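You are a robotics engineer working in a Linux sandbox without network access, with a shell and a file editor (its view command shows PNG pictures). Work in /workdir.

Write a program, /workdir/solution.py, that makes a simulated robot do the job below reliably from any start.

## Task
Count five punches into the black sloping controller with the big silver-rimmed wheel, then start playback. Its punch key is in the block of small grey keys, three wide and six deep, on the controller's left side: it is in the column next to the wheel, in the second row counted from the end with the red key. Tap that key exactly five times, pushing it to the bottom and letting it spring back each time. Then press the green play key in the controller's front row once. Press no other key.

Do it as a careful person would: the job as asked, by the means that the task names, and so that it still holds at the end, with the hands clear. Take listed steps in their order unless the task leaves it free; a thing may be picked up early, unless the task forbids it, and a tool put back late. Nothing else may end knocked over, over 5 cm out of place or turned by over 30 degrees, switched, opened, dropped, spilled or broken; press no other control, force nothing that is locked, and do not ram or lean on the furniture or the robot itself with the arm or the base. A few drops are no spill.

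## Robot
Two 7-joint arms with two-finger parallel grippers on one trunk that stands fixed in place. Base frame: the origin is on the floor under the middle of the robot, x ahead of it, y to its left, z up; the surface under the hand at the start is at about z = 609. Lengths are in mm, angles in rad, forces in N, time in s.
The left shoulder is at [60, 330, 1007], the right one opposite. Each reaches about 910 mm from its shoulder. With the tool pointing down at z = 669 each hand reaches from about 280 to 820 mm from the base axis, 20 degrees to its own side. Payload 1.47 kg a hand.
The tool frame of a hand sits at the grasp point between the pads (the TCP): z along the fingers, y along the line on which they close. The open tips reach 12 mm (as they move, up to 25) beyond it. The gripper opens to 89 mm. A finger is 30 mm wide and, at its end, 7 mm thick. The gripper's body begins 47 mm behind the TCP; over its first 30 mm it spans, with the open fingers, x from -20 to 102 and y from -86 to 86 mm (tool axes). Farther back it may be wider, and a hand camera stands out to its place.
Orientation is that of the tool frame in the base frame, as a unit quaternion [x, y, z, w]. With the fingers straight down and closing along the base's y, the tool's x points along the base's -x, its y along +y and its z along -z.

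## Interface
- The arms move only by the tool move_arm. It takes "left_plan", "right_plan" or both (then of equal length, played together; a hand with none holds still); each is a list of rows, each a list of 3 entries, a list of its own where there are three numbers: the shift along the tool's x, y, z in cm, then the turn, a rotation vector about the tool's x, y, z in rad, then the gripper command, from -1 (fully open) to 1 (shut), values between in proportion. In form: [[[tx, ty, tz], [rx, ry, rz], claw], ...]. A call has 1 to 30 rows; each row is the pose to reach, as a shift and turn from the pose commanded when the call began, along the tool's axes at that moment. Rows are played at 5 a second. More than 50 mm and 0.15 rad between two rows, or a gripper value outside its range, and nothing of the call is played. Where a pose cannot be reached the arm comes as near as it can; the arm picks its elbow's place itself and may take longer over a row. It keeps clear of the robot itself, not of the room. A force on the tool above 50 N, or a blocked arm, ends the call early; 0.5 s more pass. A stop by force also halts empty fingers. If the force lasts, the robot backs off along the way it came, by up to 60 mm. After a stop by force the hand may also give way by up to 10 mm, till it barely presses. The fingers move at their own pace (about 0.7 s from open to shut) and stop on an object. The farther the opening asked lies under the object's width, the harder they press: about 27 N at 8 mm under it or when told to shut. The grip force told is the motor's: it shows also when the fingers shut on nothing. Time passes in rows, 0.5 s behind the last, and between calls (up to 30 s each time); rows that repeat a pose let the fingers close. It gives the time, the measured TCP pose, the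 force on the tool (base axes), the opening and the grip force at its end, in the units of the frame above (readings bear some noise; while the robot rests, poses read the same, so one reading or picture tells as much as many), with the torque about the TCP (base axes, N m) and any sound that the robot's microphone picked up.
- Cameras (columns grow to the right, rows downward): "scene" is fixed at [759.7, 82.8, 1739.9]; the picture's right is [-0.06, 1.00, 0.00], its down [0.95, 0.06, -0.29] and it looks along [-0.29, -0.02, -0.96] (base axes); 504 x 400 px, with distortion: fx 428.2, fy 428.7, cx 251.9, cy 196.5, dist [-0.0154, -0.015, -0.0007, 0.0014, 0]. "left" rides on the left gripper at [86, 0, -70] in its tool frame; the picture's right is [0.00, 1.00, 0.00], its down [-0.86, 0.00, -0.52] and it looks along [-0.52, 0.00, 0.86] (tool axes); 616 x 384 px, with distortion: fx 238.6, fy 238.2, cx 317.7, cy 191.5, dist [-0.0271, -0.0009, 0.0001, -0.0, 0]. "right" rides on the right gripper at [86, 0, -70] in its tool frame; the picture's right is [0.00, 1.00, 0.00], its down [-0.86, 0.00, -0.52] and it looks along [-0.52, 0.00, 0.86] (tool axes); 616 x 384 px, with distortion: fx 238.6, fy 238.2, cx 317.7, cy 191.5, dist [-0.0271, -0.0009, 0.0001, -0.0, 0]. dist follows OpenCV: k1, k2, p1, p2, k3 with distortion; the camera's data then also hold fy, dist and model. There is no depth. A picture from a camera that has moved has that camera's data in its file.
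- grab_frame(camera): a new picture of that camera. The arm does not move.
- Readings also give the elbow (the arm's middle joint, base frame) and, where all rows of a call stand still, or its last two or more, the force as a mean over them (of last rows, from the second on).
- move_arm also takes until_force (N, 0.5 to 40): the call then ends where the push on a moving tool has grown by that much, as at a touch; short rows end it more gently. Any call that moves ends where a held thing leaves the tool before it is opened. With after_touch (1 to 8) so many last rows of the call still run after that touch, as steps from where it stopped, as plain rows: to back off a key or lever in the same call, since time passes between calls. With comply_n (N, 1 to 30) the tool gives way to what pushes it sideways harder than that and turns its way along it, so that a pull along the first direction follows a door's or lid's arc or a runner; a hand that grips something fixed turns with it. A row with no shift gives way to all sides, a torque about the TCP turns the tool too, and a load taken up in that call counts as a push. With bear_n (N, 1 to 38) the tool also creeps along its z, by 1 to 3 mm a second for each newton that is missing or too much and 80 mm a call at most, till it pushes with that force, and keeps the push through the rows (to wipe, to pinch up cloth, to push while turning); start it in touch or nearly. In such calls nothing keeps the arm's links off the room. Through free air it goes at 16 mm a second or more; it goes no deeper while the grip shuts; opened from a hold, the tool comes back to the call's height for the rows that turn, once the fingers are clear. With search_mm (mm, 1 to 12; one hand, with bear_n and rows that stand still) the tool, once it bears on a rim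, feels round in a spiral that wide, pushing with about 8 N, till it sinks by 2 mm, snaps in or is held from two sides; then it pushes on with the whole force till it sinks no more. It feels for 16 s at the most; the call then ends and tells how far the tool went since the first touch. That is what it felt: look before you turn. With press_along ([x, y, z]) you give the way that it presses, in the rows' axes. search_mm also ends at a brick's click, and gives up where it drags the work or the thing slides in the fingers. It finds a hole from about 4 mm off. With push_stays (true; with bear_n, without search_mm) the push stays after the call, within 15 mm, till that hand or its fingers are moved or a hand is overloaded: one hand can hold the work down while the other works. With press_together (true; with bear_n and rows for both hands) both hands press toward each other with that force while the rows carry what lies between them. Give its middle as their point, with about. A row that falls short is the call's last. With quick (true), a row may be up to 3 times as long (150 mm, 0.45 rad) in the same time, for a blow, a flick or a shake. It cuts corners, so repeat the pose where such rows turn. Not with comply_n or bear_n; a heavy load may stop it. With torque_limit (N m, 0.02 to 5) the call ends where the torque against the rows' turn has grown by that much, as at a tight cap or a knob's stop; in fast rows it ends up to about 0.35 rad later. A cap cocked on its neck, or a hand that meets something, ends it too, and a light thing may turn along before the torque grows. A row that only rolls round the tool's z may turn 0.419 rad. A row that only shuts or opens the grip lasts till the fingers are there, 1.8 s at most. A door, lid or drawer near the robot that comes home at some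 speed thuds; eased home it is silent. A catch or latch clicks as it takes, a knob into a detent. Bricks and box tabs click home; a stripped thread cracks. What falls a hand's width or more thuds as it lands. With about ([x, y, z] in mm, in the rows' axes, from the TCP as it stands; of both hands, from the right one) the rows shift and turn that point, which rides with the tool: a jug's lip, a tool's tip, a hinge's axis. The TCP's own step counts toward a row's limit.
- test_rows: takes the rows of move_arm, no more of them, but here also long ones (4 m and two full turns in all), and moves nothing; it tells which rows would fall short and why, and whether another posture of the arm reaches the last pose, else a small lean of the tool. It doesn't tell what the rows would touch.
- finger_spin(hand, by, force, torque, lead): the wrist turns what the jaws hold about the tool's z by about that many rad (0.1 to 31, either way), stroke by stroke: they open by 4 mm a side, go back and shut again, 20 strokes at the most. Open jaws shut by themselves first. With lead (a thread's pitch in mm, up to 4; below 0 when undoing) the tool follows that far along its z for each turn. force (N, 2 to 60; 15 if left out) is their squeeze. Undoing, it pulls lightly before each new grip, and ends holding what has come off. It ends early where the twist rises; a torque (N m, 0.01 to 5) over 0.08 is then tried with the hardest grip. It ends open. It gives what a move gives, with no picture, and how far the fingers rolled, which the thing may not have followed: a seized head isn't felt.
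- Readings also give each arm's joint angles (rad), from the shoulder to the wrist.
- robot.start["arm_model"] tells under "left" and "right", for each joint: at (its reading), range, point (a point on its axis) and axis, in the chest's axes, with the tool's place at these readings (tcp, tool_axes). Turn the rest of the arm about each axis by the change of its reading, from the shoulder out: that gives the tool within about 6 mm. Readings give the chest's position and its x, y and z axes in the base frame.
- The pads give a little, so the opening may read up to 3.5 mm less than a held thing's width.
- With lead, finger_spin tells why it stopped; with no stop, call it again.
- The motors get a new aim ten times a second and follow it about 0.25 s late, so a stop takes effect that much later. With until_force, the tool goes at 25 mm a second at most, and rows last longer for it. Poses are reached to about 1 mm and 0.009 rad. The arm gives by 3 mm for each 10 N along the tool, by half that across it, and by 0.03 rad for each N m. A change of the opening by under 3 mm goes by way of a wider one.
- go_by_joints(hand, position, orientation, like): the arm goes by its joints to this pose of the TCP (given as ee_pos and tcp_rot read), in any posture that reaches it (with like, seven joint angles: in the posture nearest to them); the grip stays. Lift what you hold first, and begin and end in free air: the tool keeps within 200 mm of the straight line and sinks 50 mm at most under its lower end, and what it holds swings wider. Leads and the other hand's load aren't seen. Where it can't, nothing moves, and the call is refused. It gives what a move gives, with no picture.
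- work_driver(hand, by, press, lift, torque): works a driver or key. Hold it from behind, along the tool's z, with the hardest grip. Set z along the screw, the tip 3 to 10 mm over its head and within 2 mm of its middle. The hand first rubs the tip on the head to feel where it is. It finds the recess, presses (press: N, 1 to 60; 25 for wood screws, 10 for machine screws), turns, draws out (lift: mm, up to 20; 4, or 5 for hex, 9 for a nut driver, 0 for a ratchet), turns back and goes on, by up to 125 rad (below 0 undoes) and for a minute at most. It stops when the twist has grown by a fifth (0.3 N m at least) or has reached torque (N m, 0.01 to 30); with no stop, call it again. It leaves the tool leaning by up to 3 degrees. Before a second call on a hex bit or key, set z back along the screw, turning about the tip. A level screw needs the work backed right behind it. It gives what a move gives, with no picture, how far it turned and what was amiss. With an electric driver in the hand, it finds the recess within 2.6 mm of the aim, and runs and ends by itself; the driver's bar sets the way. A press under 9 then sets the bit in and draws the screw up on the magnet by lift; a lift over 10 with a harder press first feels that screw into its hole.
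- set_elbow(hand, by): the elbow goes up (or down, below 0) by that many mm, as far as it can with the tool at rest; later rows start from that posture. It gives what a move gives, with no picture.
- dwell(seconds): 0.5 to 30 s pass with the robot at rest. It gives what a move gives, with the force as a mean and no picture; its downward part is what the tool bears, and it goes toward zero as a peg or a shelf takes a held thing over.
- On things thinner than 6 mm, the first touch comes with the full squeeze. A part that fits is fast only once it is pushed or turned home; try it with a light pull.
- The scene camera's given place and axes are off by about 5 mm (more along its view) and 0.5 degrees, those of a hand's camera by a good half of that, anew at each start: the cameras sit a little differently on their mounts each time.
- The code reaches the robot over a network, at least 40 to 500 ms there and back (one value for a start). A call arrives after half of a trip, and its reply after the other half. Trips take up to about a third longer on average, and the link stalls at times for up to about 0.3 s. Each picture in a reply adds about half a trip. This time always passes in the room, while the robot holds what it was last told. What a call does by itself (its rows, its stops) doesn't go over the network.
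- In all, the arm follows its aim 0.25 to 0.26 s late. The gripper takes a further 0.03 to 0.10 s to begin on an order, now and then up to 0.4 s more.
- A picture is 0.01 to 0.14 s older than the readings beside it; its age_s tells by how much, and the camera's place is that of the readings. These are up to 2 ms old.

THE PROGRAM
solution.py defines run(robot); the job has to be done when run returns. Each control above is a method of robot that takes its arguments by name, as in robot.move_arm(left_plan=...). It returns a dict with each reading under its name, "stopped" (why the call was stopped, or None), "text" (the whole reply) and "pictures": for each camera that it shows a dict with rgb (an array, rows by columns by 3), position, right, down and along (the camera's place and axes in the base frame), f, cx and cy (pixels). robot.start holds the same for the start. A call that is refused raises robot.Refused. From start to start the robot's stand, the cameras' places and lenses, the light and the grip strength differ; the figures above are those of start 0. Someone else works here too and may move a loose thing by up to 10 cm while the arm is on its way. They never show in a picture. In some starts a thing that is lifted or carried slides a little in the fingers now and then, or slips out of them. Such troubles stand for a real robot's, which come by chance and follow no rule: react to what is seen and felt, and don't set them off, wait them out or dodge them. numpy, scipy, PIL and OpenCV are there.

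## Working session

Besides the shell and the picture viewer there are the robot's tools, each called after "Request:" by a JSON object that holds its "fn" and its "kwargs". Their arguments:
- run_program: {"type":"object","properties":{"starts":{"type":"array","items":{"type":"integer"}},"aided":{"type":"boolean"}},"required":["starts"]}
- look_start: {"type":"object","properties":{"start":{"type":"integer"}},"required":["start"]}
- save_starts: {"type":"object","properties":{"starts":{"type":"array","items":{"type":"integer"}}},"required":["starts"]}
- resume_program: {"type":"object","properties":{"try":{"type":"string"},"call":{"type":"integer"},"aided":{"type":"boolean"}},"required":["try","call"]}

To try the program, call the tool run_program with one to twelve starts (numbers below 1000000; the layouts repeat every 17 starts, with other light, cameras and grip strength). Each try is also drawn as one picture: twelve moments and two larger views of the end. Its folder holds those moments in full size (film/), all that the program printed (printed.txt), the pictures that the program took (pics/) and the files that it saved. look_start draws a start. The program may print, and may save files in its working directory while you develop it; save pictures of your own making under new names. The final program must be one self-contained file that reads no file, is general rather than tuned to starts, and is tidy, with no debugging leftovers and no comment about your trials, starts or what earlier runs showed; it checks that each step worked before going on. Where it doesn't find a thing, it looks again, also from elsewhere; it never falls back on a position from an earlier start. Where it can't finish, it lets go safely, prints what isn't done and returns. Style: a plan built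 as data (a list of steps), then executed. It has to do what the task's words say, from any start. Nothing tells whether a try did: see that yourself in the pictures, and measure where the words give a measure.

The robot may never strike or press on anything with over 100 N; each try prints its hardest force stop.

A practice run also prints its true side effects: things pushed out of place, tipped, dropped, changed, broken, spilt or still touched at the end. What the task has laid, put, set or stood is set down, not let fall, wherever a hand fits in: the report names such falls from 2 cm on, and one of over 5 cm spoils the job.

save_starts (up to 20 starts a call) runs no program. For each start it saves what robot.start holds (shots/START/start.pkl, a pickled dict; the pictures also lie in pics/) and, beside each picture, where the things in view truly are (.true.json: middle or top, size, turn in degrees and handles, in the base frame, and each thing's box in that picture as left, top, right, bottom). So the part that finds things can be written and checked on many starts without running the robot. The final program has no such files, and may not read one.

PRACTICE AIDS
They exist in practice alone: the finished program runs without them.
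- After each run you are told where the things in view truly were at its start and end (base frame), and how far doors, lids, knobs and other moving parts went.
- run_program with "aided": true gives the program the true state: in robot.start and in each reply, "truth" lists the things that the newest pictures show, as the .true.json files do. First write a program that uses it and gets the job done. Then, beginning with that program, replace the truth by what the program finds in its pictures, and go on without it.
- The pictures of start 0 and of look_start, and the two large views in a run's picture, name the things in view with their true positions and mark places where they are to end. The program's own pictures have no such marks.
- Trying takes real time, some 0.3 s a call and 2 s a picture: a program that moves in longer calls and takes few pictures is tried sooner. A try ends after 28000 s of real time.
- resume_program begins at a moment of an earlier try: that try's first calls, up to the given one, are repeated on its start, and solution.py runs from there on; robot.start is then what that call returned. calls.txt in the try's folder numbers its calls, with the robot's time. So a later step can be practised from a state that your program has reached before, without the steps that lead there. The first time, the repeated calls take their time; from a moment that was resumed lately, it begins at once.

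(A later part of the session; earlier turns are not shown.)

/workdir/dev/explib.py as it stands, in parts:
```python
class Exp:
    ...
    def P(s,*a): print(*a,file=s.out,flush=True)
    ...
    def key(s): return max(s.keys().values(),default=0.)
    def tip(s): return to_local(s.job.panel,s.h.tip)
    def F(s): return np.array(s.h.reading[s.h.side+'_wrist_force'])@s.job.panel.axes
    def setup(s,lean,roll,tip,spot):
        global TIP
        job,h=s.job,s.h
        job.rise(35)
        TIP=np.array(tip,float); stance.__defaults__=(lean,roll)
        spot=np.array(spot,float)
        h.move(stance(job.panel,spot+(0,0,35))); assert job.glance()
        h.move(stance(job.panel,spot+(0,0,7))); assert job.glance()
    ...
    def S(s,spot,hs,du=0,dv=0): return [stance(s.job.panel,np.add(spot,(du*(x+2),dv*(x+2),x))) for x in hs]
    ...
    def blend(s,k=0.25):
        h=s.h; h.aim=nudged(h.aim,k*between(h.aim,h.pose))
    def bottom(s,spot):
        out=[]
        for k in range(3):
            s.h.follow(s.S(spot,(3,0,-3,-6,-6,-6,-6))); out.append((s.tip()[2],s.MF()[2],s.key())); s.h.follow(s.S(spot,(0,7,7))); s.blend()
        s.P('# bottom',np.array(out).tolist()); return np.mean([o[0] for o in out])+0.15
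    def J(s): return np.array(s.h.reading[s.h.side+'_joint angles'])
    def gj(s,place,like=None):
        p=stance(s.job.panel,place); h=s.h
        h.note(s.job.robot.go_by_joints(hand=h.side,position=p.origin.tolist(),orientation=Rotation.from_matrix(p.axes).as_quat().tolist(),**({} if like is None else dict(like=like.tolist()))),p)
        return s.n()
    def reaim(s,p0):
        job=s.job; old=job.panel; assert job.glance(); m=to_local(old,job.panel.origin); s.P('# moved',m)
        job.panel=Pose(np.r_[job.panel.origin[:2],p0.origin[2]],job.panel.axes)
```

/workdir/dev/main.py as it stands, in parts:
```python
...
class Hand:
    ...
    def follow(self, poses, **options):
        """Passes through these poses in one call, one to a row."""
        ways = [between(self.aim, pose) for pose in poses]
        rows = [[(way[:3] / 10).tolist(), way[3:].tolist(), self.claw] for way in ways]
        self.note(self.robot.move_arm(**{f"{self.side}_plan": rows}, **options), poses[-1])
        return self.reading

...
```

```bash
cd /workdir; python - <<'EOF'
import numpy as np,glob
np.set_printoptions(precision=1,suppress=True,linewidth=200)
for d in sorted(glob.glob('runs/024_*')):
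    a=np.loadtxt(d+'/exp.txt'); dq=a[:,18:25]
    print(d); big=np.flatnonzero(np.abs(dq[:,4])>12); print(' big',big,dq[big,4])
    for i in np.flatnonzero((a[:,3]>1)|(a[:,4]>0)): print('  ',i,a[i,:5],'bot',a[i,6:9],'F',a[i,9:12],'from',a[i,12:15],'to',a[i,15:18],dq[i].astype(int))
    print(' mean from',a[:,12:14].mean(0),a[:,12:14].std(0),'bot',a[:,6:8].mean(0),'n err',(a[:,14]-a[:,1]).mean(),(a[:,14]-a[:,1]).std())
EOF
```

```text
runs/024_start0
 big [] []
   57 [1.4 3.7 0.  1.  1. ] bot [ 0.7 -0.2  0. ] F [-0.3 -0.5  3.4] from [-0.2 -0.2  3.2] to [ 0.1 -0.1  3. ] [-4  9  0 -6  0 -6  3]
   58 [3.5 3.7 0.  1.  1. ] bot [ 0.9  0.6 -0. ] F [-0.5  0.7  3.9] from [ 0.1 -0.1  3. ] to [-0.4 -0.3  3.1] [-6 11  0 -6  2 -7  4]
   74 [2.5 2.7 0.  1.  1. ] bot [1.  0.7 0.1] F [-1.5 -1.1  3.9] from [-0.2 -0.6  2.2] to [-0.3 -0.1  2. ] [ -5   7   2 -12   2   0   2]
   78 [2.9 2.7 0.  1.  1. ] bot [0.8 0.7 0.1] F [-0.4 -0.6  3.1] from [ 0.5 -0.2  2.4] to [-0.2 -0.2  2.4] [-5  7  0 -7  0 -5  4]
   84 [2.6 5.  0.  1.  1. ] bot [0.8 0.4 0.1] F [-0.1 -0.8  3.2] from [-0.3 -0.1  4.4] to [-0.1  0.3  4.2] [ -9  14   2 -12   2  -4   3]
   94 [2.8 5.  0.  1.  1. ] bot [0.2 0.7 0.1] F [-0.1 -0.6  2.6] from [-0.3 -0.6  3.8] to [-0.6 -0.4  4.3] [ -9  12   1 -12   4  -4   6]
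   96 [2.3 3.7 0.  1.  1. ] bot [ 0.1  0.6 -0. ] F [-0.6 -0.6  2. ] from [-0.3 -0.1  3.6] to [-0.6  0.2  3.2] [ -7  12   1 -12   4  -3   4]
   107 [1.7 2.7 0.  1.  1. ] bot [0.6 0.1 0.3] F [ 0.5 -0.3  2.2] from [ 0.3 -0.1  2.2] to [-0.4 -0.3  2. ] [-4  5  0 -3  2 -5  3]
   128 [2.4 3.7 0.  1.  1. ] bot [0.4 1.  0.2] F [-0.1 -0.6  3.7] from [-0.2  0.   4.1] to [-0.2 -0.5  3.6] [ -9  12   1 -14   2  -2   3]
   133 [2.3 3.7 0.  1.  1. ] bot [0.7 0.1 0. ] F [1.3 0.5 2. ] from [ 0.1 -0.4  3.2] to [0.1 0.  2.9] [-7  9  1 -8  2 -5  4]
   134 [3.  3.7 0.  1.  1. ] bot [ 0.6  0.8 -0.2] F [0.5 0.6 2.1] from [0.1 0.  2.9] to [ 0.1 -0.   2.9] [ -5  11   1 -11   2  -3   4]
   141 [2.4 3.7 0.  1.  1. ] bot [ 0.9  0.6 -0.1] F [1.  1.4 2.5] from [ 0.1 -0.2  2.9] to [-0.  -0.   3.2] [-5 10  1 -8  1 -4  4]
   151 [1.7 5.  0.  2.  0. ] bot [-0.3  0.1 -0.5] F [-0.3  1.4  3.2] from [0.2 0.1 5.5] to [-0.5 -0.3  5.5] [-7 16  0 -7  2 -8  7]
   163 [1.8 5.  0.  1.  1. ] bot [0.6 0.3 0.2] F [-1.2 -0.2  2.8] from [-0.3  0.1  5.1] to [-0.3  0.   4.5] [ -7  14   4 -12   4  -2   4]
   204 [2.1 2.7 0.  1.  1. ] bot [0.7 0.4 0.1] F [-0.4  0.1  1.9] from [-0.3 -0.1  2.4] to [-0.8 -0.2  2.2] [-3  9  0 -8  0 -4  4]
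   211 [2.8 2.7 0.  2.  0. ] bot [ 0.7 -0.2 -0.3] F [-0.4 -1.8  4.4] from [-0.5  0.1  2.3] to [-0.2 -0.3  2.3] [-1  9  0 -9  2  0  4]
   225 [2.5 3.7 0.  1.  1. ] bot [0.7 0.9 0.1] F [-0.7  0.1  2.7] from [-0.4 -0.7  2.7] to [-0.4  0.3  3.3] [ -7  11   1 -15   2   0   4]
   229 [2.9 3.7 0.  1.  1. ] bot [ 0.8  0.3 -0.2] F [-0.3  0.4  3.1] from [ 0.1 -0.1  3.6] to [-0.6 -0.3  3.6] [ -7  13   0 -11   1  -4   4]
   236 [1.8 5.  0.  1.  1. ] bot [ 0.9  0.3 -0.1] F [-1.2  0.2  2.9] from [-0.3  0.3  5. ] to [-0.1 -0.3  4.5] [ -7  16   0 -16   3  -1   5]
 mean from [-0.2 -0.1] [0.3 0.3] bot [0.5 0.3] n err -0.3953333333333334 0.37713157150021553
runs/024_start1
 big [] []
   116 [1.4 3.7 0.  1.  1. ] bot [ 0.4  1.  -0. ] F [-0.7  1.2  2.3] from [-0.4 -0.5  3.1] to [-0.5  0.1  3.2] [-5  9  3 -8  4 -3  3]
   117 [1.3 3.7 0.  1.  1. ] bot [0.2 0.8 0.3] F [-0.1  0.8  1.2] from [-0.5  0.1  3.2] to [-0.4 -0.1  3.3] [-5  9  1 -7  2 -3  3]
   149 [1.5 2.7 0.  1.  1. ] bot [0.5 0.5 0.4] F [0.1 1.  1.9] from [0.  0.  2.9] to [-0.1 -0.6  2. ] [-5  7  2 -5  2 -5  3]
   159 [1.6 2.7 0.  2.  0. ] bot [ 0.3  0.4 -0.1] F [-1.3  1.4  2.5] from [ 0.2 -0.3  2.4] to [ 0.1 -0.7  2.2] [-5  7  1 -5  2 -3  4]
 mean from [-0.  -0.2] [0.3 0.4] bot [0.4 0.5] n err -0.2469166666666668 0.37137536229833856
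runs/024_start2
 big [0 1] [-43. -37.]
   0 [1.6 2.7 1.5 2.  0. ] bot [-0.3 -0.   0.1] F [-0.1 -0.9  2.3] from [-0.3  0.   2.9] to [-0.5  0.   2.1] [ -9 -16  28   1 -43 -19  25]
   70 [1.3 2.7 1.5 1.  1. ] bot [0.  0.1 0.1] F [-1.   0.4  2.2] from [-0.1 -0.1  2.1] to [-0.1 -0.6  1.9] [-3  6  0 -5  0 -1  3]
   182 [2.3 3.7 1.5 1.  1. ] bot [ 0.8  0.6 -0. ] F [-0.5  0.1  2.4] from [-0.4 -0.3  3.1] to [-0.5 -0.1  3.2] [ -7  11   2 -12   0   0   5]
   197 [1.2 5.  1.5 2.  0. ] bot [ 0.5  0.2 -0. ] F [-0.4 -0.2  1.4] from [-0.4 -0.1  4.6] to [-0.1 -0.1  4.8] [ -8  12   1 -14   2   0   5]
 mean from [-0.2 -0.1] [0.3 0.3] bot [0.3 0.3] n err -0.40787500000000004 0.354003391285545
```

```bash
cd /workdir; cat > dev/exp15.py <<'EOF'

def run(robot):
    e=Exp(robot); z=np.zeros(3); h=e.h; job=e.job
    e.rng=np.random.default_rng(int(abs(job.panel.origin[1])*1000))
    e.setup(35.,-35.,(-15,-7,25),z)
    for k in range(4): h.follow(e.S(z,(10,7,7))); e.blend(0.4)
    b=e.bottom(z); p0=job.panel
    for k in range(4): e.gj((0,0,b+7+k%2*3),e.J())
    e.P('# q',e.J().round(2).tolist())
    for k in range(30):
        for i in range(8):
            top=e.rng.choice([4.,5.5,7.]); depth=e.rng.uniform(2.0,3.5); lift=e.rng.choice([7.,11.,15.])
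            sd=e.rng.uniform(-0.25,0.25,2); su=e.rng.uniform(-0.25,0.25,2)
            e.gj((*(-sd*(top-0.5)),b+top),e.J()); q0=e.J(); t0=e.tip()
            low=np.array((*(sd*(depth+0.5)),b-depth))
            nd=e.gj(low,e.J()); t=e.tip(); f=e.F(); st=bool(h.reading['stopped']); key=e.key(); q1=e.J()
            nu=e.gj(low+(lift+depth)*np.r_[su,1],e.J()); st+=bool(h.reading['stopped'])
            e.P(f'{depth:.2f} {top} {lift} {nd} {nu} {int(st)}',*np.round(t-(0,0,b),2),*np.round(f,1),*np.round(t0-(0,0,b),2),*np.round(e.tip()-(0,0,b),2),*np.round((q1-q0)*1000).astype(int),*sd.round(3),*su.round(3))
        e.gj((0,0,b+9),e.J()); e.reaim(p0)
    e.P('# q',e.J().round(2).tolist())
EOF
cat dev/main.py dev/explib.py dev/exp15.py > solution.py
cat > dev/an15.py <<'EOF'
import sys,glob,numpy as np
np.set_printoptions(precision=1,suppress=True,linewidth=200)
A=[]
for d in sorted(glob.glob(sys.argv[1])):
    L=open(d+'/exp.txt').read().split('\n'); a=np.loadtxt(d+'/exp.txt'); A.append(a)
    print(d,'n',len(a),'down multi',(a[:,3]>1).sum(),'zero',(a[:,3]==0).sum(),'up',(a[:,4]>0).sum(),'stops',a[:,5].sum(),'moved',np.sum([np.array(l[9:-1].split(),float) for l in L if l.startswith('# moved')],0))
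a=np.vstack(A)
E=np.linspace(-.25,.25001,6)
for name,col,c,bad in (('down',1,25,a[:,3]>1),('up',2,27,a[:,4]>0)):
    print(name,{s:f"{bad[a[:,col]==s].sum()}/{(a[:,col]==s).sum()}" for s in np.unique(a[:,col])},'depth',[f"{bad[m].sum()}/{m.sum()}" for lo in (2,2.5,3) for m in [(a[:,0]>=lo)&(a[:,0]<lo+.5)]])
    for vl,vh in zip(E,E[1:]):
        print(f'  v {vl:5.2f}',*[f"{bad[m].sum():2d}/{m.sum():2d}" for lo,hi in zip(E,E[1:]) for m in [(a[:,c]>=lo)&(a[:,c]<hi)&(a[:,c+1]>=vl)&(a[:,c+1]<vh)]])
EOF
```

```text
(no output)
```

Request:
{"fn": "run_program", "kwargs": {"starts": [0,1,2], "aided": true}}

```text
start 0: the program ran to its end; ended at 862 s after 811 calls; force stops 0; side effects: none; picture: runs/025_start0/film.png
truly, at the start (base frame, mm): play key middle [781.0, -9.0, 847.0], slid to -0.0 (shut 0.0, open 2.0); space key middle [670.0, -230.0, 789.0], slid to -0.0 (shut 0.0, open 2.0); alt key middle [671.0, -159.0, 789.0], slid to -0.0 (shut 0.0, open 2.0); meta key middle [671.0, -133.0, 789.0], slid to -0.0 (shut 0.0, open 2.0); alt key middle [669.0, -300.0, 789.0], slid to -0.0 (shut 0.0, open 2.0); letter b key middle [690.0, -221.0, 791.0], slid to -0.0 (shut 0.0, open 2.0); letter v key middle [690.0, -203.0, 791.0], slid to -0.0 (shut 0.0, open 2.0); letter n key middle [690.0, -240.0, 791.0], slid to -0.0 (shut 0.0, open 2.0); letter c key middle [690.0, -184.0, 791.0], slid to -0.0 (shut 0.0, open 2.0); letter m key middle [689.0, -259.0, 791.0], slid to -0.0 (shut 0.0, open 2.0); ctrl key middle [671.0, -107.0, 789.0], slid to -0.0 (shut 0.0, open 2.0); menu key middle [669.0, -326.0, 789.0], slid to -0.0 (shut 0.0, open 2.0); letter x key middle [690.0, -165.0, 791.0], slid to -0.0 (shut 0.0, open 2.0); comma key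 middle [689.0, -278.0, 791.0], slid to -0.0 (shut 0.0, open 2.0); letter z key middle [691.0, -146.0, 791.0], slid to -0.0 (shut 0.0, open 2.0); full stop key middle [689.0, -297.0, 791.0], slid to -0.0 (shut 0.0, open 2.0)
truly, at the end (base frame, mm): play key middle [815.0, -6.0, 847.0], slid to -0.0 (shut 0.0, open 2.0); nudge key middle [849.0, 41.0, 861.0], slid to -0.0 (shut 0.0, open 2.0); controller shift key middle [837.0, 22.0, 856.0], slid to -0.0 (shut 0.0, open 2.0); replace key middle [834.0, 38.0, 856.0], slid to -0.0 (shut 0.0, open 2.0); write key middle [864.0, 43.0, 867.0], slid to -0.0 (shut 0.0, open 2.0); trim key middle [846.0, 56.0, 861.0], slid to -0.0 (shut 0.0, open 2.0); drop key middle [831.0, 54.0, 856.0], slid to -0.0 (shut 0.0, open 2.0); read key middle [861.0, 59.0, 867.0], slid to -0.0 (shut 0.0, open 2.0); solo key middle [881.0, 30.0, 872.0], slid to -0.0 (shut 0.0, open 2.0); controller mute key middle [879.0, 46.0, 872.0], slid to -0.0 (shut 0.0, open 2.0); stop key middle [811.0, 20.0, 847.0], slid to -0.0 (shut 0.0, open 2.0); arm key middle [876.0, 61.0, 872.0], slid to -0.0 (shut 0.0, open 2.0); record key middle [807.0, 45.0, 847.0], slid to -0.0 (shut 0.0, open 2.0); bars key middle [896.0, 32.0, 877.0], slid to -0.0 (shut 0.0, open 2.0); click key middle [894.0, 48.0, 877.0], slid to -0.0 (shut 0.0, open 2.0); jog wheel middle [869.0, -24.0, 870.0], turned to -0.0 degrees (shut 0.0, open 360.0)
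truly, parts that move: play key slides from 0 (shut) to 2 (open) mm: -0 at the start, -0 to -0 on the way, -0 at the end; space key slides from 0 (shut) to 2 (open) mm: -0 at the start, -0 to -0 on the way, -0 at the end; alt key slides from 0 (shut) to 2 (open) mm: -0 at the start, -0 to -0 on the way, -0 at the end; meta key slides from 0 (shut) to 2 (open) mm: -0 at the start, -0 to -0 on the way, -0 at the end; letter b key slides from 0 (shut) to 2 (open) mm: -0 at the start, -0 to -0 on the way, -0 at the end; letter v key slides from 0 (shut) to 2 (open) mm: -0 at the start, -0 to -0 on the way, -0 at the end; letter n key slides from 0 (shut) to 2 (open) mm: -0 at the start, -0 to -0 on the way, -0 at the end; letter c key slides from 0 (shut) to 2 (open) mm: -0 at the start, -0 to -0 on the way, -0 at the end

start 1: the program ran to its end; ended at 679 s after 811 calls; force stops 0; side effects: none; picture: runs/025_start1/film.png
truly, at the start (base frame, mm): play key middle [731.0, -9.0, 847.0], slid to -0.0 (shut 0.0, open 2.0); alt key middle [621.0, -159.0, 789.0], slid to -0.0 (shut 0.0, open 2.0); meta key middle [621.0, -133.0, 789.0], slid to -0.0 (shut 0.0, open 2.0); ctrl key middle [621.0, -107.0, 789.0], slid to -0.0 (shut 0.0, open 2.0); space key middle [620.0, -230.0, 789.0], slid to -0.0 (shut 0.0, open 2.0); letter x key middle [640.0, -165.0, 791.0], slid to -0.0 (shut 0.0, open 2.0); letter z key middle [641.0, -146.0, 791.0], slid to -0.0 (shut 0.0, open 2.0); letter c key middle [640.0, -184.0, 791.0], slid to -0.0 (shut 0.0, open 2.0); shift key middle [641.0, -115.0, 791.0], slid to -0.0 (shut 0.0, open 2.0); letter v key middle [640.0, -203.0, 791.0], slid to -0.0 (shut 0.0, open 2.0); letter b key middle [640.0,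 -221.0, 791.0], slid to -0.0 (shut 0.0, open 2.0); letter s key middle [659.0, -156.0, 793.0], slid to -0.0 (shut 0.0, open 2.0); letter n key middle [640.0, -240.0, 791.0], slid to -0.0 (shut 0.0, open 2.0); letter d key middle [658.0, -175.0, 793.0], slid to -0.0 (shut 0.0, open 2.0); letter a key middle [659.0, -137.0, 793.0], slid to -0.0 (shut 0.0, open 2.0); letter f key middle [658.0, -193.0, 793.0], slid to -0.0 (shut 0.0, open 2.0)
truly, at the end (base frame, mm): play key middle [775.0, -4.0, 847.0], slid to -0.0 (shut 0.0, open 2.0); nudge key middle [810.0, 41.0, 861.0], slid to -0.0 (shut 0.0, open 2.0); controller shift key middle [797.0, 23.0, 856.0], slid to -0.0 (shut 0.0, open 2.0); replace key middle [795.0, 39.0, 856.0], slid to -0.0 (shut 0.0, open 2.0); write key middle [825.0, 42.0, 867.0], slid to -0.0 (shut 0.0, open 2.0); trim key middle [808.0, 56.0, 861.0], slid to -0.0 (shut 0.0, open 2.0); drop key middle [793.0, 55.0, 856.0], slid to -0.0 (shut 0.0, open 2.0); read key middle [823.0, 58.0, 867.0], slid to -0.0 (shut 0.0, open 2.0); solo key middle [842.0, 28.0, 872.0], slid to -0.0 (shut 0.0, open 2.0); controller mute key middle [840.0, 44.0, 872.0], slid to -0.0 (shut 0.0, open 2.0); stop key middle [771.0, 21.0, 847.0], slid to -0.0 (shut 0.0, open 2.0); arm key middle [838.0, 60.0, 872.0], slid to -0.0 (shut 0.0, open 2.0); record key middle [768.0, 47.0, 847.0], slid to -0.0 (shut 0.0, open 2.0); bars key middle [857.0, 30.0, 877.0], slid to -0.0 (shut 0.0, open 2.0); click key middle [855.0, 46.0, 877.0], slid to -0.0 (shut 0.0, open 2.0); jog wheel middle [827.0, -25.0, 870.0], turned to -0.0 degrees (shut 0.0, open 360.0)
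truly, parts that move: play key slides from 0 (shut) to 2 (open) mm: -0 at the start, -0 to -0 on the way, -0 at the end; alt key slides from 0 (shut) to 2 (open) mm: -0 at the start, -0 to -0 on the way, -0 at the end; meta key slides from 0 (shut) to 2 (open) mm: -0 at the start, -0 to -0 on the way, -0 at the end; ctrl key slides from 0 (shut) to 2 (open) mm: -0 at the start, -0 to -0 on the way, -0 at the end; space key slides from 0 (shut) to 2 (open) mm: -0 at the start, -0 to -0 on the way, -0 at the end; letter x key slides from 0 (shut) to 2 (open) mm: -0 at the start, -0 to -0 on the way, -0 at the end; letter z key slides from 0 (shut) to 2 (open) mm: -0 at the start, -0 to -0 on the way, -0 at the end; letter c key slides from 0 (shut) to 2 (open) mm: -0 at the start, -0 to -0 on the way, -0 at the end

start 2: the program ran to its end; ended at 694 s after 811 calls; force stops 0; side effects: none; picture: runs/025_start2/film.png
truly, at the start (base frame, mm): punch key middle [763.0, -24.0, 861.0], slid to -0.0 (shut 0.0, open 2.0); play key middle [731.0, -59.0, 847.0], slid to -0.0 (shut 0.0, open 2.0); trackpad middle [635.0, 149.0, 784.0], turned -87.0 degrees; c two piano key middle [488.0, 103.0, 670.0], turned to -0.0 degrees (shut 0.0, open 3.0); c sharp two piano key middle [523.0, 91.0, 678.0], turned to -0.0 degrees (shut 0.0, open 3.0); synth power switch middle [613.0, 160.0, 702.0], turned to 14.0 degrees (shut -14.0, open 14.0); d two piano key middle [487.0, 78.0, 670.0], turned to -0.0 degrees (shut 0.0, open 3.0); d sharp two piano key middle [523.0, 64.0, 678.0], turned to -0.0 degrees (shut 0.0, open 3.0); e two piano key middle [488.0, 52.0, 670.0], turned to -0.0 degrees (shut 0.0, open 3.0); record key middle [717.0, -10.0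, 847.0], slid to -0.0 (shut 0.0, open 2.0); f two piano key middle [487.0, 33.0, 670.0], turned to -0.0 degrees (shut 0.0, open 3.0); drop key middle [740.0, 2.0, 856.0], slid to -0.0 (shut 0.0, open 2.0); f sharp two piano key middle [523.0, 22.0, 678.0], turned to -0.0 degrees (shut 0.0, open 3.0); pitch wheel middle [616.0, 101.0, 685.0], turned to 0.0 degrees (shut -35.0, open 35.0); trim key middle [755.0, 6.0, 861.0], slid to -0.0 (shut 0.0, open 2.0); g two piano key middle [486.0, 8.0, 670.0], turned to -0.0 degrees (shut 0.0, open 3.0)
truly, at the end (base frame, mm): play key middle [768.0, -55.0, 847.0], slid to -0.0 (shut 0.0, open 2.0); controller shift key middle [790.0, -28.0, 856.0], slid to -0.0 (shut 0.0, open 2.0); nudge key middle [803.0, -10.0, 861.0], slid to -0.0 (shut 0.0, open 2.0); replace key middle [788.0, -12.0, 856.0], slid to -0.0 (shut 0.0, open 2.0); touch key middle [820.0, -23.0, 867.0], slid to -0.0 (shut 0.0, open 2.0); write key middle [818.0, -7.0, 867.0], slid to -0.0 (shut 0.0, open 2.0); trim key middle [800.0, 6.0, 861.0], slid to -0.0 (shut 0.0, open 2.0); drop key middle [785.0, 4.0, 856.0], slid to -0.0 (shut 0.0, open 2.0); read key middle [815.0, 8.0, 867.0], slid to -0.0 (shut 0.0, open 2.0); solo key middle [835.0, -21.0, 872.0], slid to -0.0 (shut 0.0, open 2.0); controller mute key middle [833.0, -5.0, 872.0], slid to -0.0 (shut 0.0, open 2.0); stop key middle [765.0, -30.0, 847.0], slid to -0.0 (shut 0.0, open 2.0); record key middle [761.0, -5.0, 847.0], slid to -0.0 (shut 0.0, open 2.0); arm key middle [830.0, 11.0, 872.0], slid to -0.0 (shut 0.0, open 2.0); bars key middle [850.0, -19.0, 877.0], slid to -0.0 (shut 0.0, open 2.0); click key middle [848.0, -3.0, 877.0], slid to -0.0 (shut 0.0, open 2.0)
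truly, parts that move: punch key slides from 0 (shut) to 2 (open) mm: -0 at the start, -0 to 1.5 on the way, -0 at the end; play key slides from 0 (shut) to 2 (open) mm: -0 at the start, -0 to -0 on the way, -0 at the end; c two piano key turns from 0 (shut) to 3 (open) degrees: -0 at the start, -0 to -0 on the way, -0 at the end; c sharp two piano key turns from 0 (shut) to 3 (open) degrees: -0 at the start, -0 to -0 on the way, -0 at the end; synth power switch turns from -14 (shut) to 14 (open) degrees: 14 at the start, 14 to 14 on the way, 14 at the end; d two piano key turns from 0 (shut) to 3 (open) degrees: -0 at the start, -0 to -0 on the way, -0 at the end; d sharp two piano key turns from 0 (shut) to 3 (open) degrees: -0 at the start, -0 to -0 on the way, -0 at the end; e two piano key turns from 0 (shut) to 3 (open) degrees: -0 at the start, -0 to -0 on the way, -0 at the end
```

```bash
cd /workdir; python dev/an15.py 'runs/025_*'
```

```text
runs/025_start0 n 240 down multi 8 zero 0 up 25 stops 0.0 moved [  8.8  35.5 -11.2]
runs/025_start1 n 240 down multi 6 zero 0 up 11 stops 0.0 moved [ 10.5  43.  -19.4]
runs/025_start2 n 240 down multi 6 zero 0 up 8 stops 0.0 moved [  9.2  38.4 -12.4]
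down {np.float64(4.0): '4/222', np.float64(5.5): '3/252', np.float64(7.0): '13/246'} depth ['13/252', '5/212', '2/251']
  v -0.25  0/40  0/35  0/20  0/27  0/33
  v -0.15  0/34  0/24  2/29  0/30  1/28
  v -0.05  0/24  0/27  0/26  1/27  1/26
  v  0.05  0/34  1/28  1/26  2/32  3/31
  v  0.15  3/30  1/33  0/33  1/25  3/18
up {np.float64(7.0): '24/248', np.float64(11.0): '10/218', np.float64(15.0): '10/254'} depth ['16/252', '9/212', '19/251']
  v -0.25 10/34  4/32  9/25  1/32  2/27
  v -0.15  3/23  4/31  2/33  0/40  0/21
  v -0.05  2/28  4/36  0/27  0/33  0/22
  v  0.05  0/26  0/33  2/26  0/21  0/26
  v  0.15  1/23  0/24  0/40  0/31  0/26
```

```bash
cd /workdir; sed -e 's/top=e.rng.choice(\[4.,5.5,7.\]); depth=e.rng.uniform(2.0,3.5); lift=e.rng.choice(\[7.,11.,15.\])/top=e.rng.choice([3.5,4.5,6.]); depth=e.rng.uniform(2.0,4.4); lift=e.rng.choice([9.,12.,15.])/' -e 's/sd=e.rng.uniform(-0.25,0.25,2); su=e.rng.uniform(-0.25,0.25,2)/sd=e.rng.uniform(-0.5,0.0,2); su=e.rng.uniform(0.0,0.5,2)/' dev/exp15.py > dev/exp16.py; grep -n "uniform" dev/exp16.py; cat dev/main.py dev/explib.py dev/exp16.py > solution.py
python - <<'EOF'
s=open('/workdir/dev/an15.py').read()
s=s.replace("E=np.linspace(-.25,.25001,6)\n","")
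s=s.replace("    print(name,","    E=np.linspace(a[:,c].min(),a[:,c].max()+1e-6,6); print(E*100)\n    print(name,")
s=s.replace("for lo in (2,2.5,3) for m in [(a[:,0]>=lo)&(a[:,0]<lo+.5)]","for lo in (2,2.5,3,3.5,4) for m in [(a[:,0]>=lo)&(a[:,0]<lo+.5)]").replace("{s:f","{float(s):f")
open('/workdir/dev/an15.py','w').write(s)
EOF
```

```text
12:            top=e.rng.choice([3.5,4.5,6.]); depth=e.rng.uniform(2.0,4.4); lift=e.rng.choice([9.,12.,15.])
13:            sd=e.rng.uniform(-0.5,0.0,2); su=e.rng.uniform(0.0,0.5,2)
```

Request:
{"fn": "run_program", "kwargs": {"starts": [0,1,2], "aided": true}}

```text
start 0: the program ran to its end; ended at 850 s after 811 calls; force stops 0; side effects: none; picture: runs/026_start0/film.png
truly, at the start (base frame, mm): play key middle [781.0, -9.0, 847.0], slid to -0.0 (shut 0.0, open 2.0); space key middle [670.0, -230.0, 789.0], slid to -0.0 (shut 0.0, open 2.0); alt key middle [671.0, -159.0, 789.0], slid to -0.0 (shut 0.0, open 2.0); meta key middle [671.0, -133.0, 789.0], slid to -0.0 (shut 0.0, open 2.0); alt key middle [669.0, -300.0, 789.0], slid to -0.0 (shut 0.0, open 2.0); letter b key middle [690.0, -221.0, 791.0], slid to -0.0 (shut 0.0, open 2.0); letter v key middle [690.0, -203.0, 791.0], slid to -0.0 (shut 0.0, open 2.0); letter n key middle [690.0, -240.0, 791.0], slid to -0.0 (shut 0.0, open 2.0); letter c key middle [690.0, -184.0, 791.0], slid to -0.0 (shut 0.0, open 2.0); letter m key middle [689.0, -259.0, 791.0], slid to -0.0 (shut 0.0, open 2.0); ctrl key middle [671.0, -107.0, 789.0], slid to -0.0 (shut 0.0, open 2.0); menu key middle [669.0, -326.0, 789.0], slid to -0.0 (shut 0.0, open 2.0); letter x key middle [690.0, -165.0, 791.0], slid to -0.0 (shut 0.0, open 2.0); comma key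 middle [689.0, -278.0, 791.0], slid to -0.0 (shut 0.0, open 2.0); letter z key middle [691.0, -146.0, 791.0], slid to -0.0 (shut 0.0, open 2.0); full stop key middle [689.0, -297.0, 791.0], slid to -0.0 (shut 0.0, open 2.0)
truly, at the end (base frame, mm): nudge key middle [823.0, 42.0, 861.0], slid to -0.0 (shut 0.0, open 2.0); controller shift key middle [812.0, 23.0, 856.0], slid to -0.0 (shut 0.0, open 2.0); replace key middle [809.0, 39.0, 856.0], slid to -0.0 (shut 0.0, open 2.0); write key middle [838.0, 46.0, 867.0], slid to -0.0 (shut 0.0, open 2.0); trim key middle [820.0, 58.0, 861.0], slid to -0.0 (shut 0.0, open 2.0); drop key middle [805.0, 54.0, 856.0], slid to -0.0 (shut 0.0, open 2.0); read key middle [834.0, 61.0, 867.0], slid to -0.0 (shut 0.0, open 2.0); solo key middle [856.0, 34.0, 872.0], slid to -0.0 (shut 0.0, open 2.0); controller mute key middle [853.0, 49.0, 872.0], slid to -0.0 (shut 0.0, open 2.0); stop key middle [787.0, 19.0, 847.0], slid to -0.0 (shut 0.0, open 2.0); arm key middle [849.0, 65.0, 872.0], slid to -0.0 (shut 0.0, open 2.0); record key middle [781.0, 43.0, 847.0], slid to -0.0 (shut 0.0, open 2.0); bars key middle [871.0, 37.0, 877.0], slid to -0.0 (shut 0.0, open 2.0); click key middle [867.0, 53.0, 877.0], slid to -0.0 (shut 0.0, open 2.0); jog wheel middle [847.0, -21.0, 870.0], turned to -0.0 degrees (shut 0.0, open 360.0); loop key middle [864.0, 68.0, 877.0], slid to -0.0 (shut 0.0, open 2.0)
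truly, parts that move: play key slides from 0 (shut) to 2 (open) mm: -0 at the start, -0 to -0 on the way, -0 at the end; space key slides from 0 (shut) to 2 (open) mm: -0 at the start, -0 to -0 on the way, -0 at the end; alt key slides from 0 (shut) to 2 (open) mm: -0 at the start, -0 to -0 on the way, -0 at the end; meta key slides from 0 (shut) to 2 (open) mm: -0 at the start, -0 to -0 on the way, -0 at the end; letter b key slides from 0 (shut) to 2 (open) mm: -0 at the start, -0 to -0 on the way, -0 at the end; letter v key slides from 0 (shut) to 2 (open) mm: -0 at the start, -0 to -0 on the way, -0 at the end; letter n key slides from 0 (shut) to 2 (open) mm: -0 at the start, -0 to -0 on the way, -0 at the end; letter c key slides from 0 (shut) to 2 (open) mm: -0 at the start, -0 to -0 on the way, -0 at the end

start 1: the program ran to its end; ended at 670 s after 811 calls; force stops 0; side effects: none; picture: runs/026_start1/film.png
truly, at the start (base frame, mm): play key middle [731.0, -9.0, 847.0], slid to -0.0 (shut 0.0, open 2.0); alt key middle [621.0, -159.0, 789.0], slid to -0.0 (shut 0.0, open 2.0); meta key middle [621.0, -133.0, 789.0], slid to -0.0 (shut 0.0, open 2.0); ctrl key middle [621.0, -107.0, 789.0], slid to -0.0 (shut 0.0, open 2.0); space key middle [620.0, -230.0, 789.0], slid to -0.0 (shut 0.0, open 2.0); letter x key middle [640.0, -165.0, 791.0], slid to -0.0 (shut 0.0, open 2.0); letter z key middle [641.0, -146.0, 791.0], slid to -0.0 (shut 0.0, open 2.0); letter c key middle [640.0, -184.0, 791.0], slid to -0.0 (shut 0.0, open 2.0); shift key middle [641.0, -115.0, 791.0], slid to -0.0 (shut 0.0, open 2.0); letter v key middle [640.0, -203.0, 791.0], slid to -0.0 (shut 0.0, open 2.0); letter b key middle [640.0,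 -221.0, 791.0], slid to -0.0 (shut 0.0, open 2.0); letter s key middle [659.0, -156.0, 793.0], slid to -0.0 (shut 0.0, open 2.0); letter n key middle [640.0, -240.0, 791.0], slid to -0.0 (shut 0.0, open 2.0); letter d key middle [658.0, -175.0, 793.0], slid to -0.0 (shut 0.0, open 2.0); letter a key middle [659.0, -137.0, 793.0], slid to -0.0 (shut 0.0, open 2.0); letter f key middle [658.0, -193.0, 793.0], slid to -0.0 (shut 0.0, open 2.0)
truly, at the end (base frame, mm): punch key middle [778.0, 26.0, 861.0], slid to -0.0 (shut 0.0, open 2.0); play key middle [744.0, -6.0, 847.0], slid to -0.0 (shut 0.0, open 2.0); nudge key middle [774.0, 42.0, 861.0], slid to -0.0 (shut 0.0, open 2.0); controller shift key middle [763.0, 23.0, 856.0], slid to -0.0 (shut 0.0, open 2.0); replace key middle [759.0, 39.0, 856.0], slid to -0.0 (shut 0.0, open 2.0); write key middle [789.0, 46.0, 867.0], slid to -0.0 (shut 0.0, open 2.0); trim key middle [771.0, 58.0, 861.0], slid to -0.0 (shut 0.0, open 2.0); drop key middle [756.0, 54.0, 856.0], slid to -0.0 (shut 0.0, open 2.0); read key middle [785.0, 61.0, 867.0], slid to -0.0 (shut 0.0, open 2.0); solo key middle [807.0, 33.0, 872.0], slid to -0.0 (shut 0.0, open 2.0); controller mute key middle [804.0, 49.0, 872.0], slid to -0.0 (shut 0.0, open 2.0); stop key middle [738.0, 19.0, 847.0], slid to -0.0 (shut 0.0, open 2.0); arm key middle [800.0, 65.0, 872.0], slid to -0.0 (shut 0.0, open 2.0); record key middle [732.0, 44.0, 847.0], slid to -0.0 (shut 0.0, open 2.0); bars key middle [822.0, 37.0, 877.0], slid to -0.0 (shut 0.0, open 2.0); click key middle [818.0, 52.0, 877.0], slid to -0.0 (shut 0.0, open 2.0)
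truly, parts that move: play key slides from 0 (shut) to 2 (open) mm: -0 at the start, -0 to -0 on the way, -0 at the end; alt key slides from 0 (shut) to 2 (open) mm: -0 at the start, -0 to -0 on the way, -0 at the end; meta key slides from 0 (shut) to 2 (open) mm: -0 at the start, -0 to -0 on the way, -0 at the end; ctrl key slides from 0 (shut) to 2 (open) mm: -0 at the start, -0 to -0 on the way, -0 at the end; space key slides from 0 (shut) to 2 (open) mm: -0 at the start, -0 to -0 on the way, -0 at the end; letter x key slides from 0 (shut) to 2 (open) mm: -0 at the start, -0 to -0 on the way, -0 at the end; letter z key slides from 0 (shut) to 2 (open) mm: -0 at the start, -0 to -0 on the way, -0 at the end; letter c key slides from 0 (shut) to 2 (open) mm: -0 at the start, -0 to -0 on the way, -0 at the end

start 2: the program ran to its end; ended at 682 s after 811 calls; force stops 1, the hardest at 50 N; side effects: none; picture: runs/026_start2/film.png
truly, at the start (base frame, mm): punch key middle [763.0, -24.0, 861.0], slid to -0.0 (shut 0.0, open 2.0); play key middle [731.0, -59.0, 847.0], slid to -0.0 (shut 0.0, open 2.0); trackpad middle [635.0, 149.0, 784.0], turned -87.0 degrees; c two piano key middle [488.0, 103.0, 670.0], turned to -0.0 degrees (shut 0.0, open 3.0); c sharp two piano key middle [523.0, 91.0, 678.0], turned to -0.0 degrees (shut 0.0, open 3.0); synth power switch middle [613.0, 160.0, 702.0], turned to 14.0 degrees (shut -14.0, open 14.0); d two piano key middle [487.0, 78.0, 670.0], turned to -0.0 degrees (shut 0.0, open 3.0); d sharp two piano key middle [523.0, 64.0, 678.0], turned to -0.0 degrees (shut 0.0, open 3.0); e two piano key middle [488.0, 52.0, 670.0], turned to -0.0 degrees (shut 0.0, open 3.0); record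 key middle [717.0, -10.0, 847.0], slid to -0.0 (shut 0.0, open 2.0); f two piano key middle [487.0, 33.0, 670.0], turned to -0.0 degrees (shut 0.0, open 3.0); drop key middle [740.0, 2.0, 856.0], slid to -0.0 (shut 0.0, open 2.0); f sharp two piano key middle [523.0, 22.0, 678.0], turned to -0.0 degrees (shut 0.0, open 3.0); pitch wheel middle [616.0, 101.0, 685.0], turned to 0.0 degrees (shut -35.0, open 35.0); trim key middle [755.0, 6.0, 861.0], slid to -0.0 (shut 0.0, open 2.0); g two piano key middle [486.0, 8.0, 670.0], turned to -0.0 degrees (shut 0.0, open 3.0)
truly, at the end (base frame, mm): play key middle [748.0, -57.0, 847.0], slid to -0.0 (shut 0.0, open 2.0); nudge key middle [779.0, -9.0, 861.0], slid to -0.0 (shut 0.0, open 2.0); touch key middle [797.0, -22.0, 867.0], slid to -0.0 (shut 0.0, open 2.0); replace key middle [764.0, -12.0, 856.0], slid to -0.0 (shut 0.0, open 2.0); write key middle [793.0, -6.0, 867.0], slid to -0.0 (shut 0.0, open 2.0); trim key middle [775.0, 6.0, 861.0], slid to -0.0 (shut 0.0, open 2.0); drop key middle [761.0, 3.0, 856.0], slid to -0.0 (shut 0.0, open 2.0); read key middle [790.0, 10.0, 867.0], slid to -0.0 (shut 0.0, open 2.0); solo key middle [812.0, -18.0, 872.0], slid to -0.0 (shut 0.0, open 2.0); controller mute key middle [808.0, -3.0, 872.0], slid to -0.0 (shut 0.0, open 2.0); stop key middle [742.0, -32.0, 847.0], slid to -0.0 (shut 0.0, open 2.0); arm key middle [805.0, 13.0, 872.0], slid to -0.0 (shut 0.0, open 2.0); record key middle [737.0, -7.0, 847.0], slid to -0.0 (shut 0.0, open 2.0); bars key middle [826.0, -15.0, 877.0], slid to -0.0 (shut 0.0, open 2.0); click key middle [823.0, 0.0, 877.0], slid to -0.0 (shut 0.0, open 2.0); jog wheel middle [802.0, -73.0, 870.0], turned to -0.0 degrees (shut 0.0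, open 360.0)
truly, parts that move: punch key slides from 0 (shut) to 2 (open) mm: -0 at the start, -0 to 1.5 on the way, -0 at the end; play key slides from 0 (shut) to 2 (open) mm: -0 at the start, -0 to -0 on the way, -0 at the end; c two piano key turns from 0 (shut) to 3 (open) degrees: -0 at the start, -0 to -0 on the way, -0 at the end; c sharp two piano key turns from 0 (shut) to 3 (open) degrees: -0 at the start, -0 to -0 on the way, -0 at the end; synth power switch turns from -14 (shut) to 14 (open) degrees: 14 at the start, 14 to 14 on the way, 14 at the end; d two piano key turns from 0 (shut) to 3 (open) degrees: -0 at the start, -0 to -0 on the way, -0 at the end; d sharp two piano key turns from 0 (shut) to 3 (open) degrees: -0 at the start, -0 to -0 on the way, -0 at the end; e two piano key turns from 0 (shut) to 3 (open) degrees: -0 at the start, -0 to -0 on the way, -0 at the end
```

```bash
cd /workdir; python dev/an15.py 'runs/026_*'
```

```text
runs/026_start0 n 240 down multi 35 zero 0 up 0 stops 0.0 moved [ 2.1 14.  -0.3]
runs/026_start1 n 240 down multi 29 zero 0 up 1 stops 0.0 moved [ 2.4 12.6 -5.8]
runs/026_start2 n 240 down multi 30 zero 0 up 2 stops 1.0 moved [ 4.9 16.2 -7.2]
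[-49.9 -39.9 -29.9 -20.  -10.    0. ]
down {3.5: '46/250', 4.5: '30/237', 6.0: '18/233'} depth ['27/168', '24/158', '16/141', '17/135', '10/118']
  v -0.50 13/34 15/40  7/28  6/26  2/28
  v -0.40 12/30  8/30  6/30  4/34  0/33
  v -0.30  6/25  1/23  1/24  2/33  0/30
  v -0.20  4/20  3/28  0/26  0/24  0/34
  v -0.10  3/37  1/20  0/22  0/28  0/33
[ 0.  10.  20.  29.9 39.9 49.9]
up {9.0: '2/225', 12.0: '1/258', 15.0: '0/237'} depth ['1/168', '0/158', '0/141', '1/135', '1/118']
  v  0.00  1/30  1/27  0/33  0/22  0/32
  v  0.10  1/27  0/30  0/29  0/31  0/39
  v  0.20  0/16  0/34  0/32  0/34  0/30
  v  0.30  0/32  0/27  0/23  0/30  0/34
  v  0.40  0/19  0/35  0/26  0/16  0/32
```

```bash
cd /workdir; python - <<'EOF'
import numpy as np,glob
from scipy.optimize import minimize
np.set_printoptions(precision=2,suppress=True,linewidth=200)
A=[np.loadtxt(d+'/exp.txt') for d in sorted(glob.glob('runs/02[56]_*'))]
a=np.vstack(A)
for i in np.flatnonzero(a[:,5]>0): print(i,a[i-1],a[i],a[i+1],sep='\n')
def fit(bad,s,feats,names):
    def model(x,s,feats):
        r=np.sqrt(((s-x[:2])**2*np.array([1,np.exp(x[2])])).sum(1)+1e-4)
        return x[3]+x[4]*r+feats@x[5:]
    def nll(x):
        z=model(x,s,feats); return (np.logaddexp(0,z)-bad*z).sum()
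    x=minimize(nll,np.r_[s.mean(0),0,-5,10,np.zeros(feats.shape[1])],method='BFGS')
    print('centre',x.x[:2],'aniso',x.x[2],'b0',x.x[3],'slope',x.x[4],dict(zip(names,x.x[5:].round(2))),'sd',np.sqrt(np.diag(x.hess_inv)))
    return x.x
x=fit(a[:,3]>1,a[:,25:27],np.c_[a[:,0]-3,a[:,1]-5,(a[:,1]-5)**2],['depth','top','top2'])
r=np.linalg.norm(a[:,25:27]-x[:2],axis=1)
for lo in np.arange(0,.5,.05): m=(r>=lo)&(r<lo+.05); print(f'{lo:.2f}',(a[m,3]>1).sum(),m.sum())
m=(r<0.22)&(a[:,3]>1); print(a[m][:,[0,1,3,6,7,8,12,13,14,25,26]])
x=fit(a[:,4]>0,a[:,27:29],np.c_[a[:,0]-3,a[:,2]-12],['depth','lift'])
r=np.linalg.norm(a[:,27:29]-(0.27,0.27),axis=1)
for lo in np.arange(0,.7,.05): m=(r>=lo)&(r<lo+.05); print(f'{lo:.2f}',(a[m,4]>0).sum(),m.sum(),end=' | ')
b=np.vstack(A[3:])
print(); print('force by depth',[(round(lo,1),b[m,9:12].mean(0),b[m,8].mean().round(2)) for lo in np.arange(2,4.4,.6) for m in [(b[:,0]>=lo)&(b[:,0]<lo+.6)]])
EOF
```

```text
1281
[  2.27   3.5   12.     1.     0.     0.     0.33   0.23  -0.15   0.6    1.     1.5    0.94   1.24   3.81  -0.58   0.47  11.44   0.     5.     1.     6.     2.   -10.     4.    -0.27  -0.28   0.04
   0.12]
[  4.09   6.     9.     4.     0.     1.    -1.2   -0.48   0.91   0.5    0.3    1.2    2.64   1.49   6.36   0.93   2.03   9.44   6.     2.     3.    24.     3.   -25.    -2.    -0.47  -0.26   0.21
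   0.24]
[  4.29   3.5   15.     1.     0.     0.    -0.79   0.28  -0.24  -0.5    1.7    3.8    1.16   1.6    4.02  -1.9    1.45  14.71   4.     5.     2.    16.     3.   -21.     5.    -0.3   -0.42   0.01
   0.19]
centre [-0.05 -0.06] aniso 0.23088910507300744 b0 -7.092775164744529 slope 11.270498730259794 {'depth': np.float64(-0.59), 'top': np.float64(-0.27), 'top2': np.float64(0.37)} sd [0.02 0.02 0.19 0.5  1.29 0.16 0.09 0.1 ]
0.00 0 52
0.05 2 93
0.10 0 151
0.15 1 220
0.20 8 216
0.25 11 198
0.30 10 169
0.35 13 103
0.40 19 107
0.45 24 70
[[ 2.04  7.    2.    0.5   0.81 -0.36  0.93 -0.92  7.09 -0.13  0.13]
 [ 2.85  7.    2.    0.66  1.48 -0.25  0.13 -0.9   7.69  0.02  0.14]
 [ 2.33  5.5   2.    0.15 -0.31 -0.1   0.31  0.53  5.29 -0.03 -0.13]
 [ 2.77  7.    2.    0.68  0.07 -0.14  0.09  0.71  7.67 -0.01 -0.11]
 [ 2.38  7.    2.    1.18  0.43 -0.15 -0.2  -0.05  6.88  0.12  0.02]]
centre [2.62 0.65] aniso 1.6932128259240575 b0 -26.499499401597394 slope 7.448857883956356 {'depth': np.float64(0.13), 'lift': np.float64(-0.19)} sd [ 4.59  1.15  0.51 38.95  0.51  0.33  0.05]
0.00 0 23 | 0.05 0 93 | 0.10 0 129 | 0.15 0 186 | 0.20 0 233 | 0.25 2 181 | 0.30 2 98 | 0.35 1 76 | 0.40 2 99 | 0.45 6 119 | 0.50 11 93 | 0.55 11 49 | 0.60 3 37 | 0.65 6 20 | 
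force by depth [(np.float64(2.0), array([0.08, 0.36, 2.89]), np.float64(0.11)), (np.float64(2.6), array([0.11, 0.48, 3.33]), np.float64(-0.02)), (np.float64(3.2), array([0.06, 0.32, 3.76]), np.float64(-0.12)), (np.float64(3.8), array([0.14, 0.45, 4.29]), np.float64(-0.21)), (np.float64(4.4), array([ 0.5, -0.1,  3.7]), np.float64(-0.09))]
```

```bash
cd /workdir; python - <<'EOF'
import numpy as np,glob
from scipy.optimize import minimize
np.set_printoptions(precision=2,suppress=True,linewidth=200)
a=np.vstack([np.loadtxt(d+'/exp.txt') for d in sorted(glob.glob('runs/02[56]_*'))])
sd=a[:,25:27]; top=a[:,1]; depth=a[:,0]
cmd=np.c_[-sd*(top-0.5)[:,None],top]; err=a[:,12:15]-cmd; print('top err',err.mean(0),err.std(0))
low=np.c_[sd*(depth+.5)[:,None],-depth]; way=low-a[:,12:15]; sm=way[:,:2]/-way[:,2:]
bad=a[:,3]>1
for name,s,t in (('cmd',sd,top),('meas',sm,a[:,14])):
    feats=np.c_[depth-3,t-5,(t-5)**2]
    def nll(x):
        r=np.sqrt(((s-x[:2])**2*np.array([1,np.exp(x[2])])).sum(1)+1e-4); z=x[3]+x[4]*r+feats@x[5:]
        return (np.logaddexp(0,z)-bad*z).sum()
    x=minimize(nll,np.r_[s.mean(0),0,-5,10,0,0,0]); print(name,x.fun,x.x)
    for tl,th in ((3,4.4),(4.4,6.4),(6.4,9)):
        m0=(t>=tl)&(t<th); print('  top',tl,th)
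        E=np.arange(-.5,.31,.1)
        for vl in E[:-1]: print(f'   {vl:5.2f}',*[f"{bad[m].sum():2d}/{m.sum():2d}" for ul in E[:-1] for m in [m0&(s[:,0]>=ul)&(s[:,0]<ul+.1)&(s[:,1]>=vl)&(s[:,1]<vl+.1)]]) if name=='meas' else 0
EOF
```

```text
top err [0.03 0.02 0.09] [0.37 0.33 0.35]
cmd 292.6966101211389 [-0.05 -0.06  0.23 -7.09 11.27 -0.59 -0.27  0.37]
  top 3 4.4
  top 4.4 6.4
  top 6.4 9
meas 289.63222577544366 [-0.02 -0.06  0.3  -6.96 10.46 -0.68 -0.23  0.31]
  top 3 4.4
   -0.50  2/ 4  6/13  3/ 9  2/ 9  1/12  0/ 1  0/ 0  0/ 0
   -0.40  5/ 6  7/15  1/20  3/19  0/ 9  0/ 4  0/ 0  0/ 0
   -0.30  1/11  2/ 9  1/16  0/14  0/15  0/ 3  0/ 2  0/ 0
   -0.20  1/ 8  1/13  0/ 5  0/ 9  0/22  0/ 4  0/ 3  0/ 8
   -0.10  1/ 9  1/ 7  0/16  0/15  0/20  0/ 8  0/ 3  0/ 3
   -0.00  0/ 2  0/ 2  0/11  0/13  0/ 8  0/10  0/11  1/ 2
    0.10  0/ 0  0/ 0  0/ 1  0/ 4  0/ 8  0/10  0/ 7  0/ 3
    0.20  0/ 0  0/ 0  0/ 2  0/ 8  0/ 3  1/ 4  0/ 1  0/ 0
  top 4.4 6.4
   -0.50  3/12  6/14  3/15  1/10  1/ 9  0/ 3  0/ 0  0/ 0
   -0.40  1/ 9  4/18  2/20  1/18  0/12  0/ 0  0/ 0  0/ 1
   -0.30  2/11  1/10  1/20  0/24  0/20  0/ 8  0/ 4  0/ 2
   -0.20  0/ 8  0/16  0/19  0/32  1/23  0/11  0/12  0/ 5
   -0.10  0/ 7  1/15  0/22  0/28  0/19  0/17  0/14  0/ 4
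   -0.00  0/ 1  0/ 2  0/ 6  0/13  0/11  0/ 7  0/13  0/ 5
    0.10  0/ 0  0/ 0  1/ 8  0/16  0/12  0/ 7  1/14  0/ 3
    0.20  0/ 0  0/ 0  0/ 2  0/ 6  0/ 8  0/ 0  1/ 4  0/ 2
  top 6.4 9
   -0.50  0/ 2  0/ 1  0/ 2  0/ 1  0/ 0  0/ 0  0/ 0  0/ 0
   -0.40  1/ 2  0/ 2  0/ 4  0/ 3  0/ 0  0/ 1  0/ 0  0/ 0
   -0.30  1/ 2  0/ 1  0/ 6  0/ 6  0/ 6  0/ 1  0/ 7  0/ 3
   -0.20  0/ 0  0/ 1  0/ 8  0/16  1/15  0/12  0/12  1/ 8
   -0.10  0/ 0  0/ 0  0/ 5  0/ 4  0/13  0/14  0/ 6  0/ 3
   -0.00  0/ 0  0/ 0  0/ 5  0/11  0/ 7  2/12  1/ 8  0/ 5
    0.10  0/ 0  0/ 0  1/ 3  2/10  1/ 5  0/14  2/ 7  0/ 7
    0.20  0/ 0  0/ 0  0/ 1  0/ 4  0/ 7  1/ 6  1/ 4  0/ 1
```

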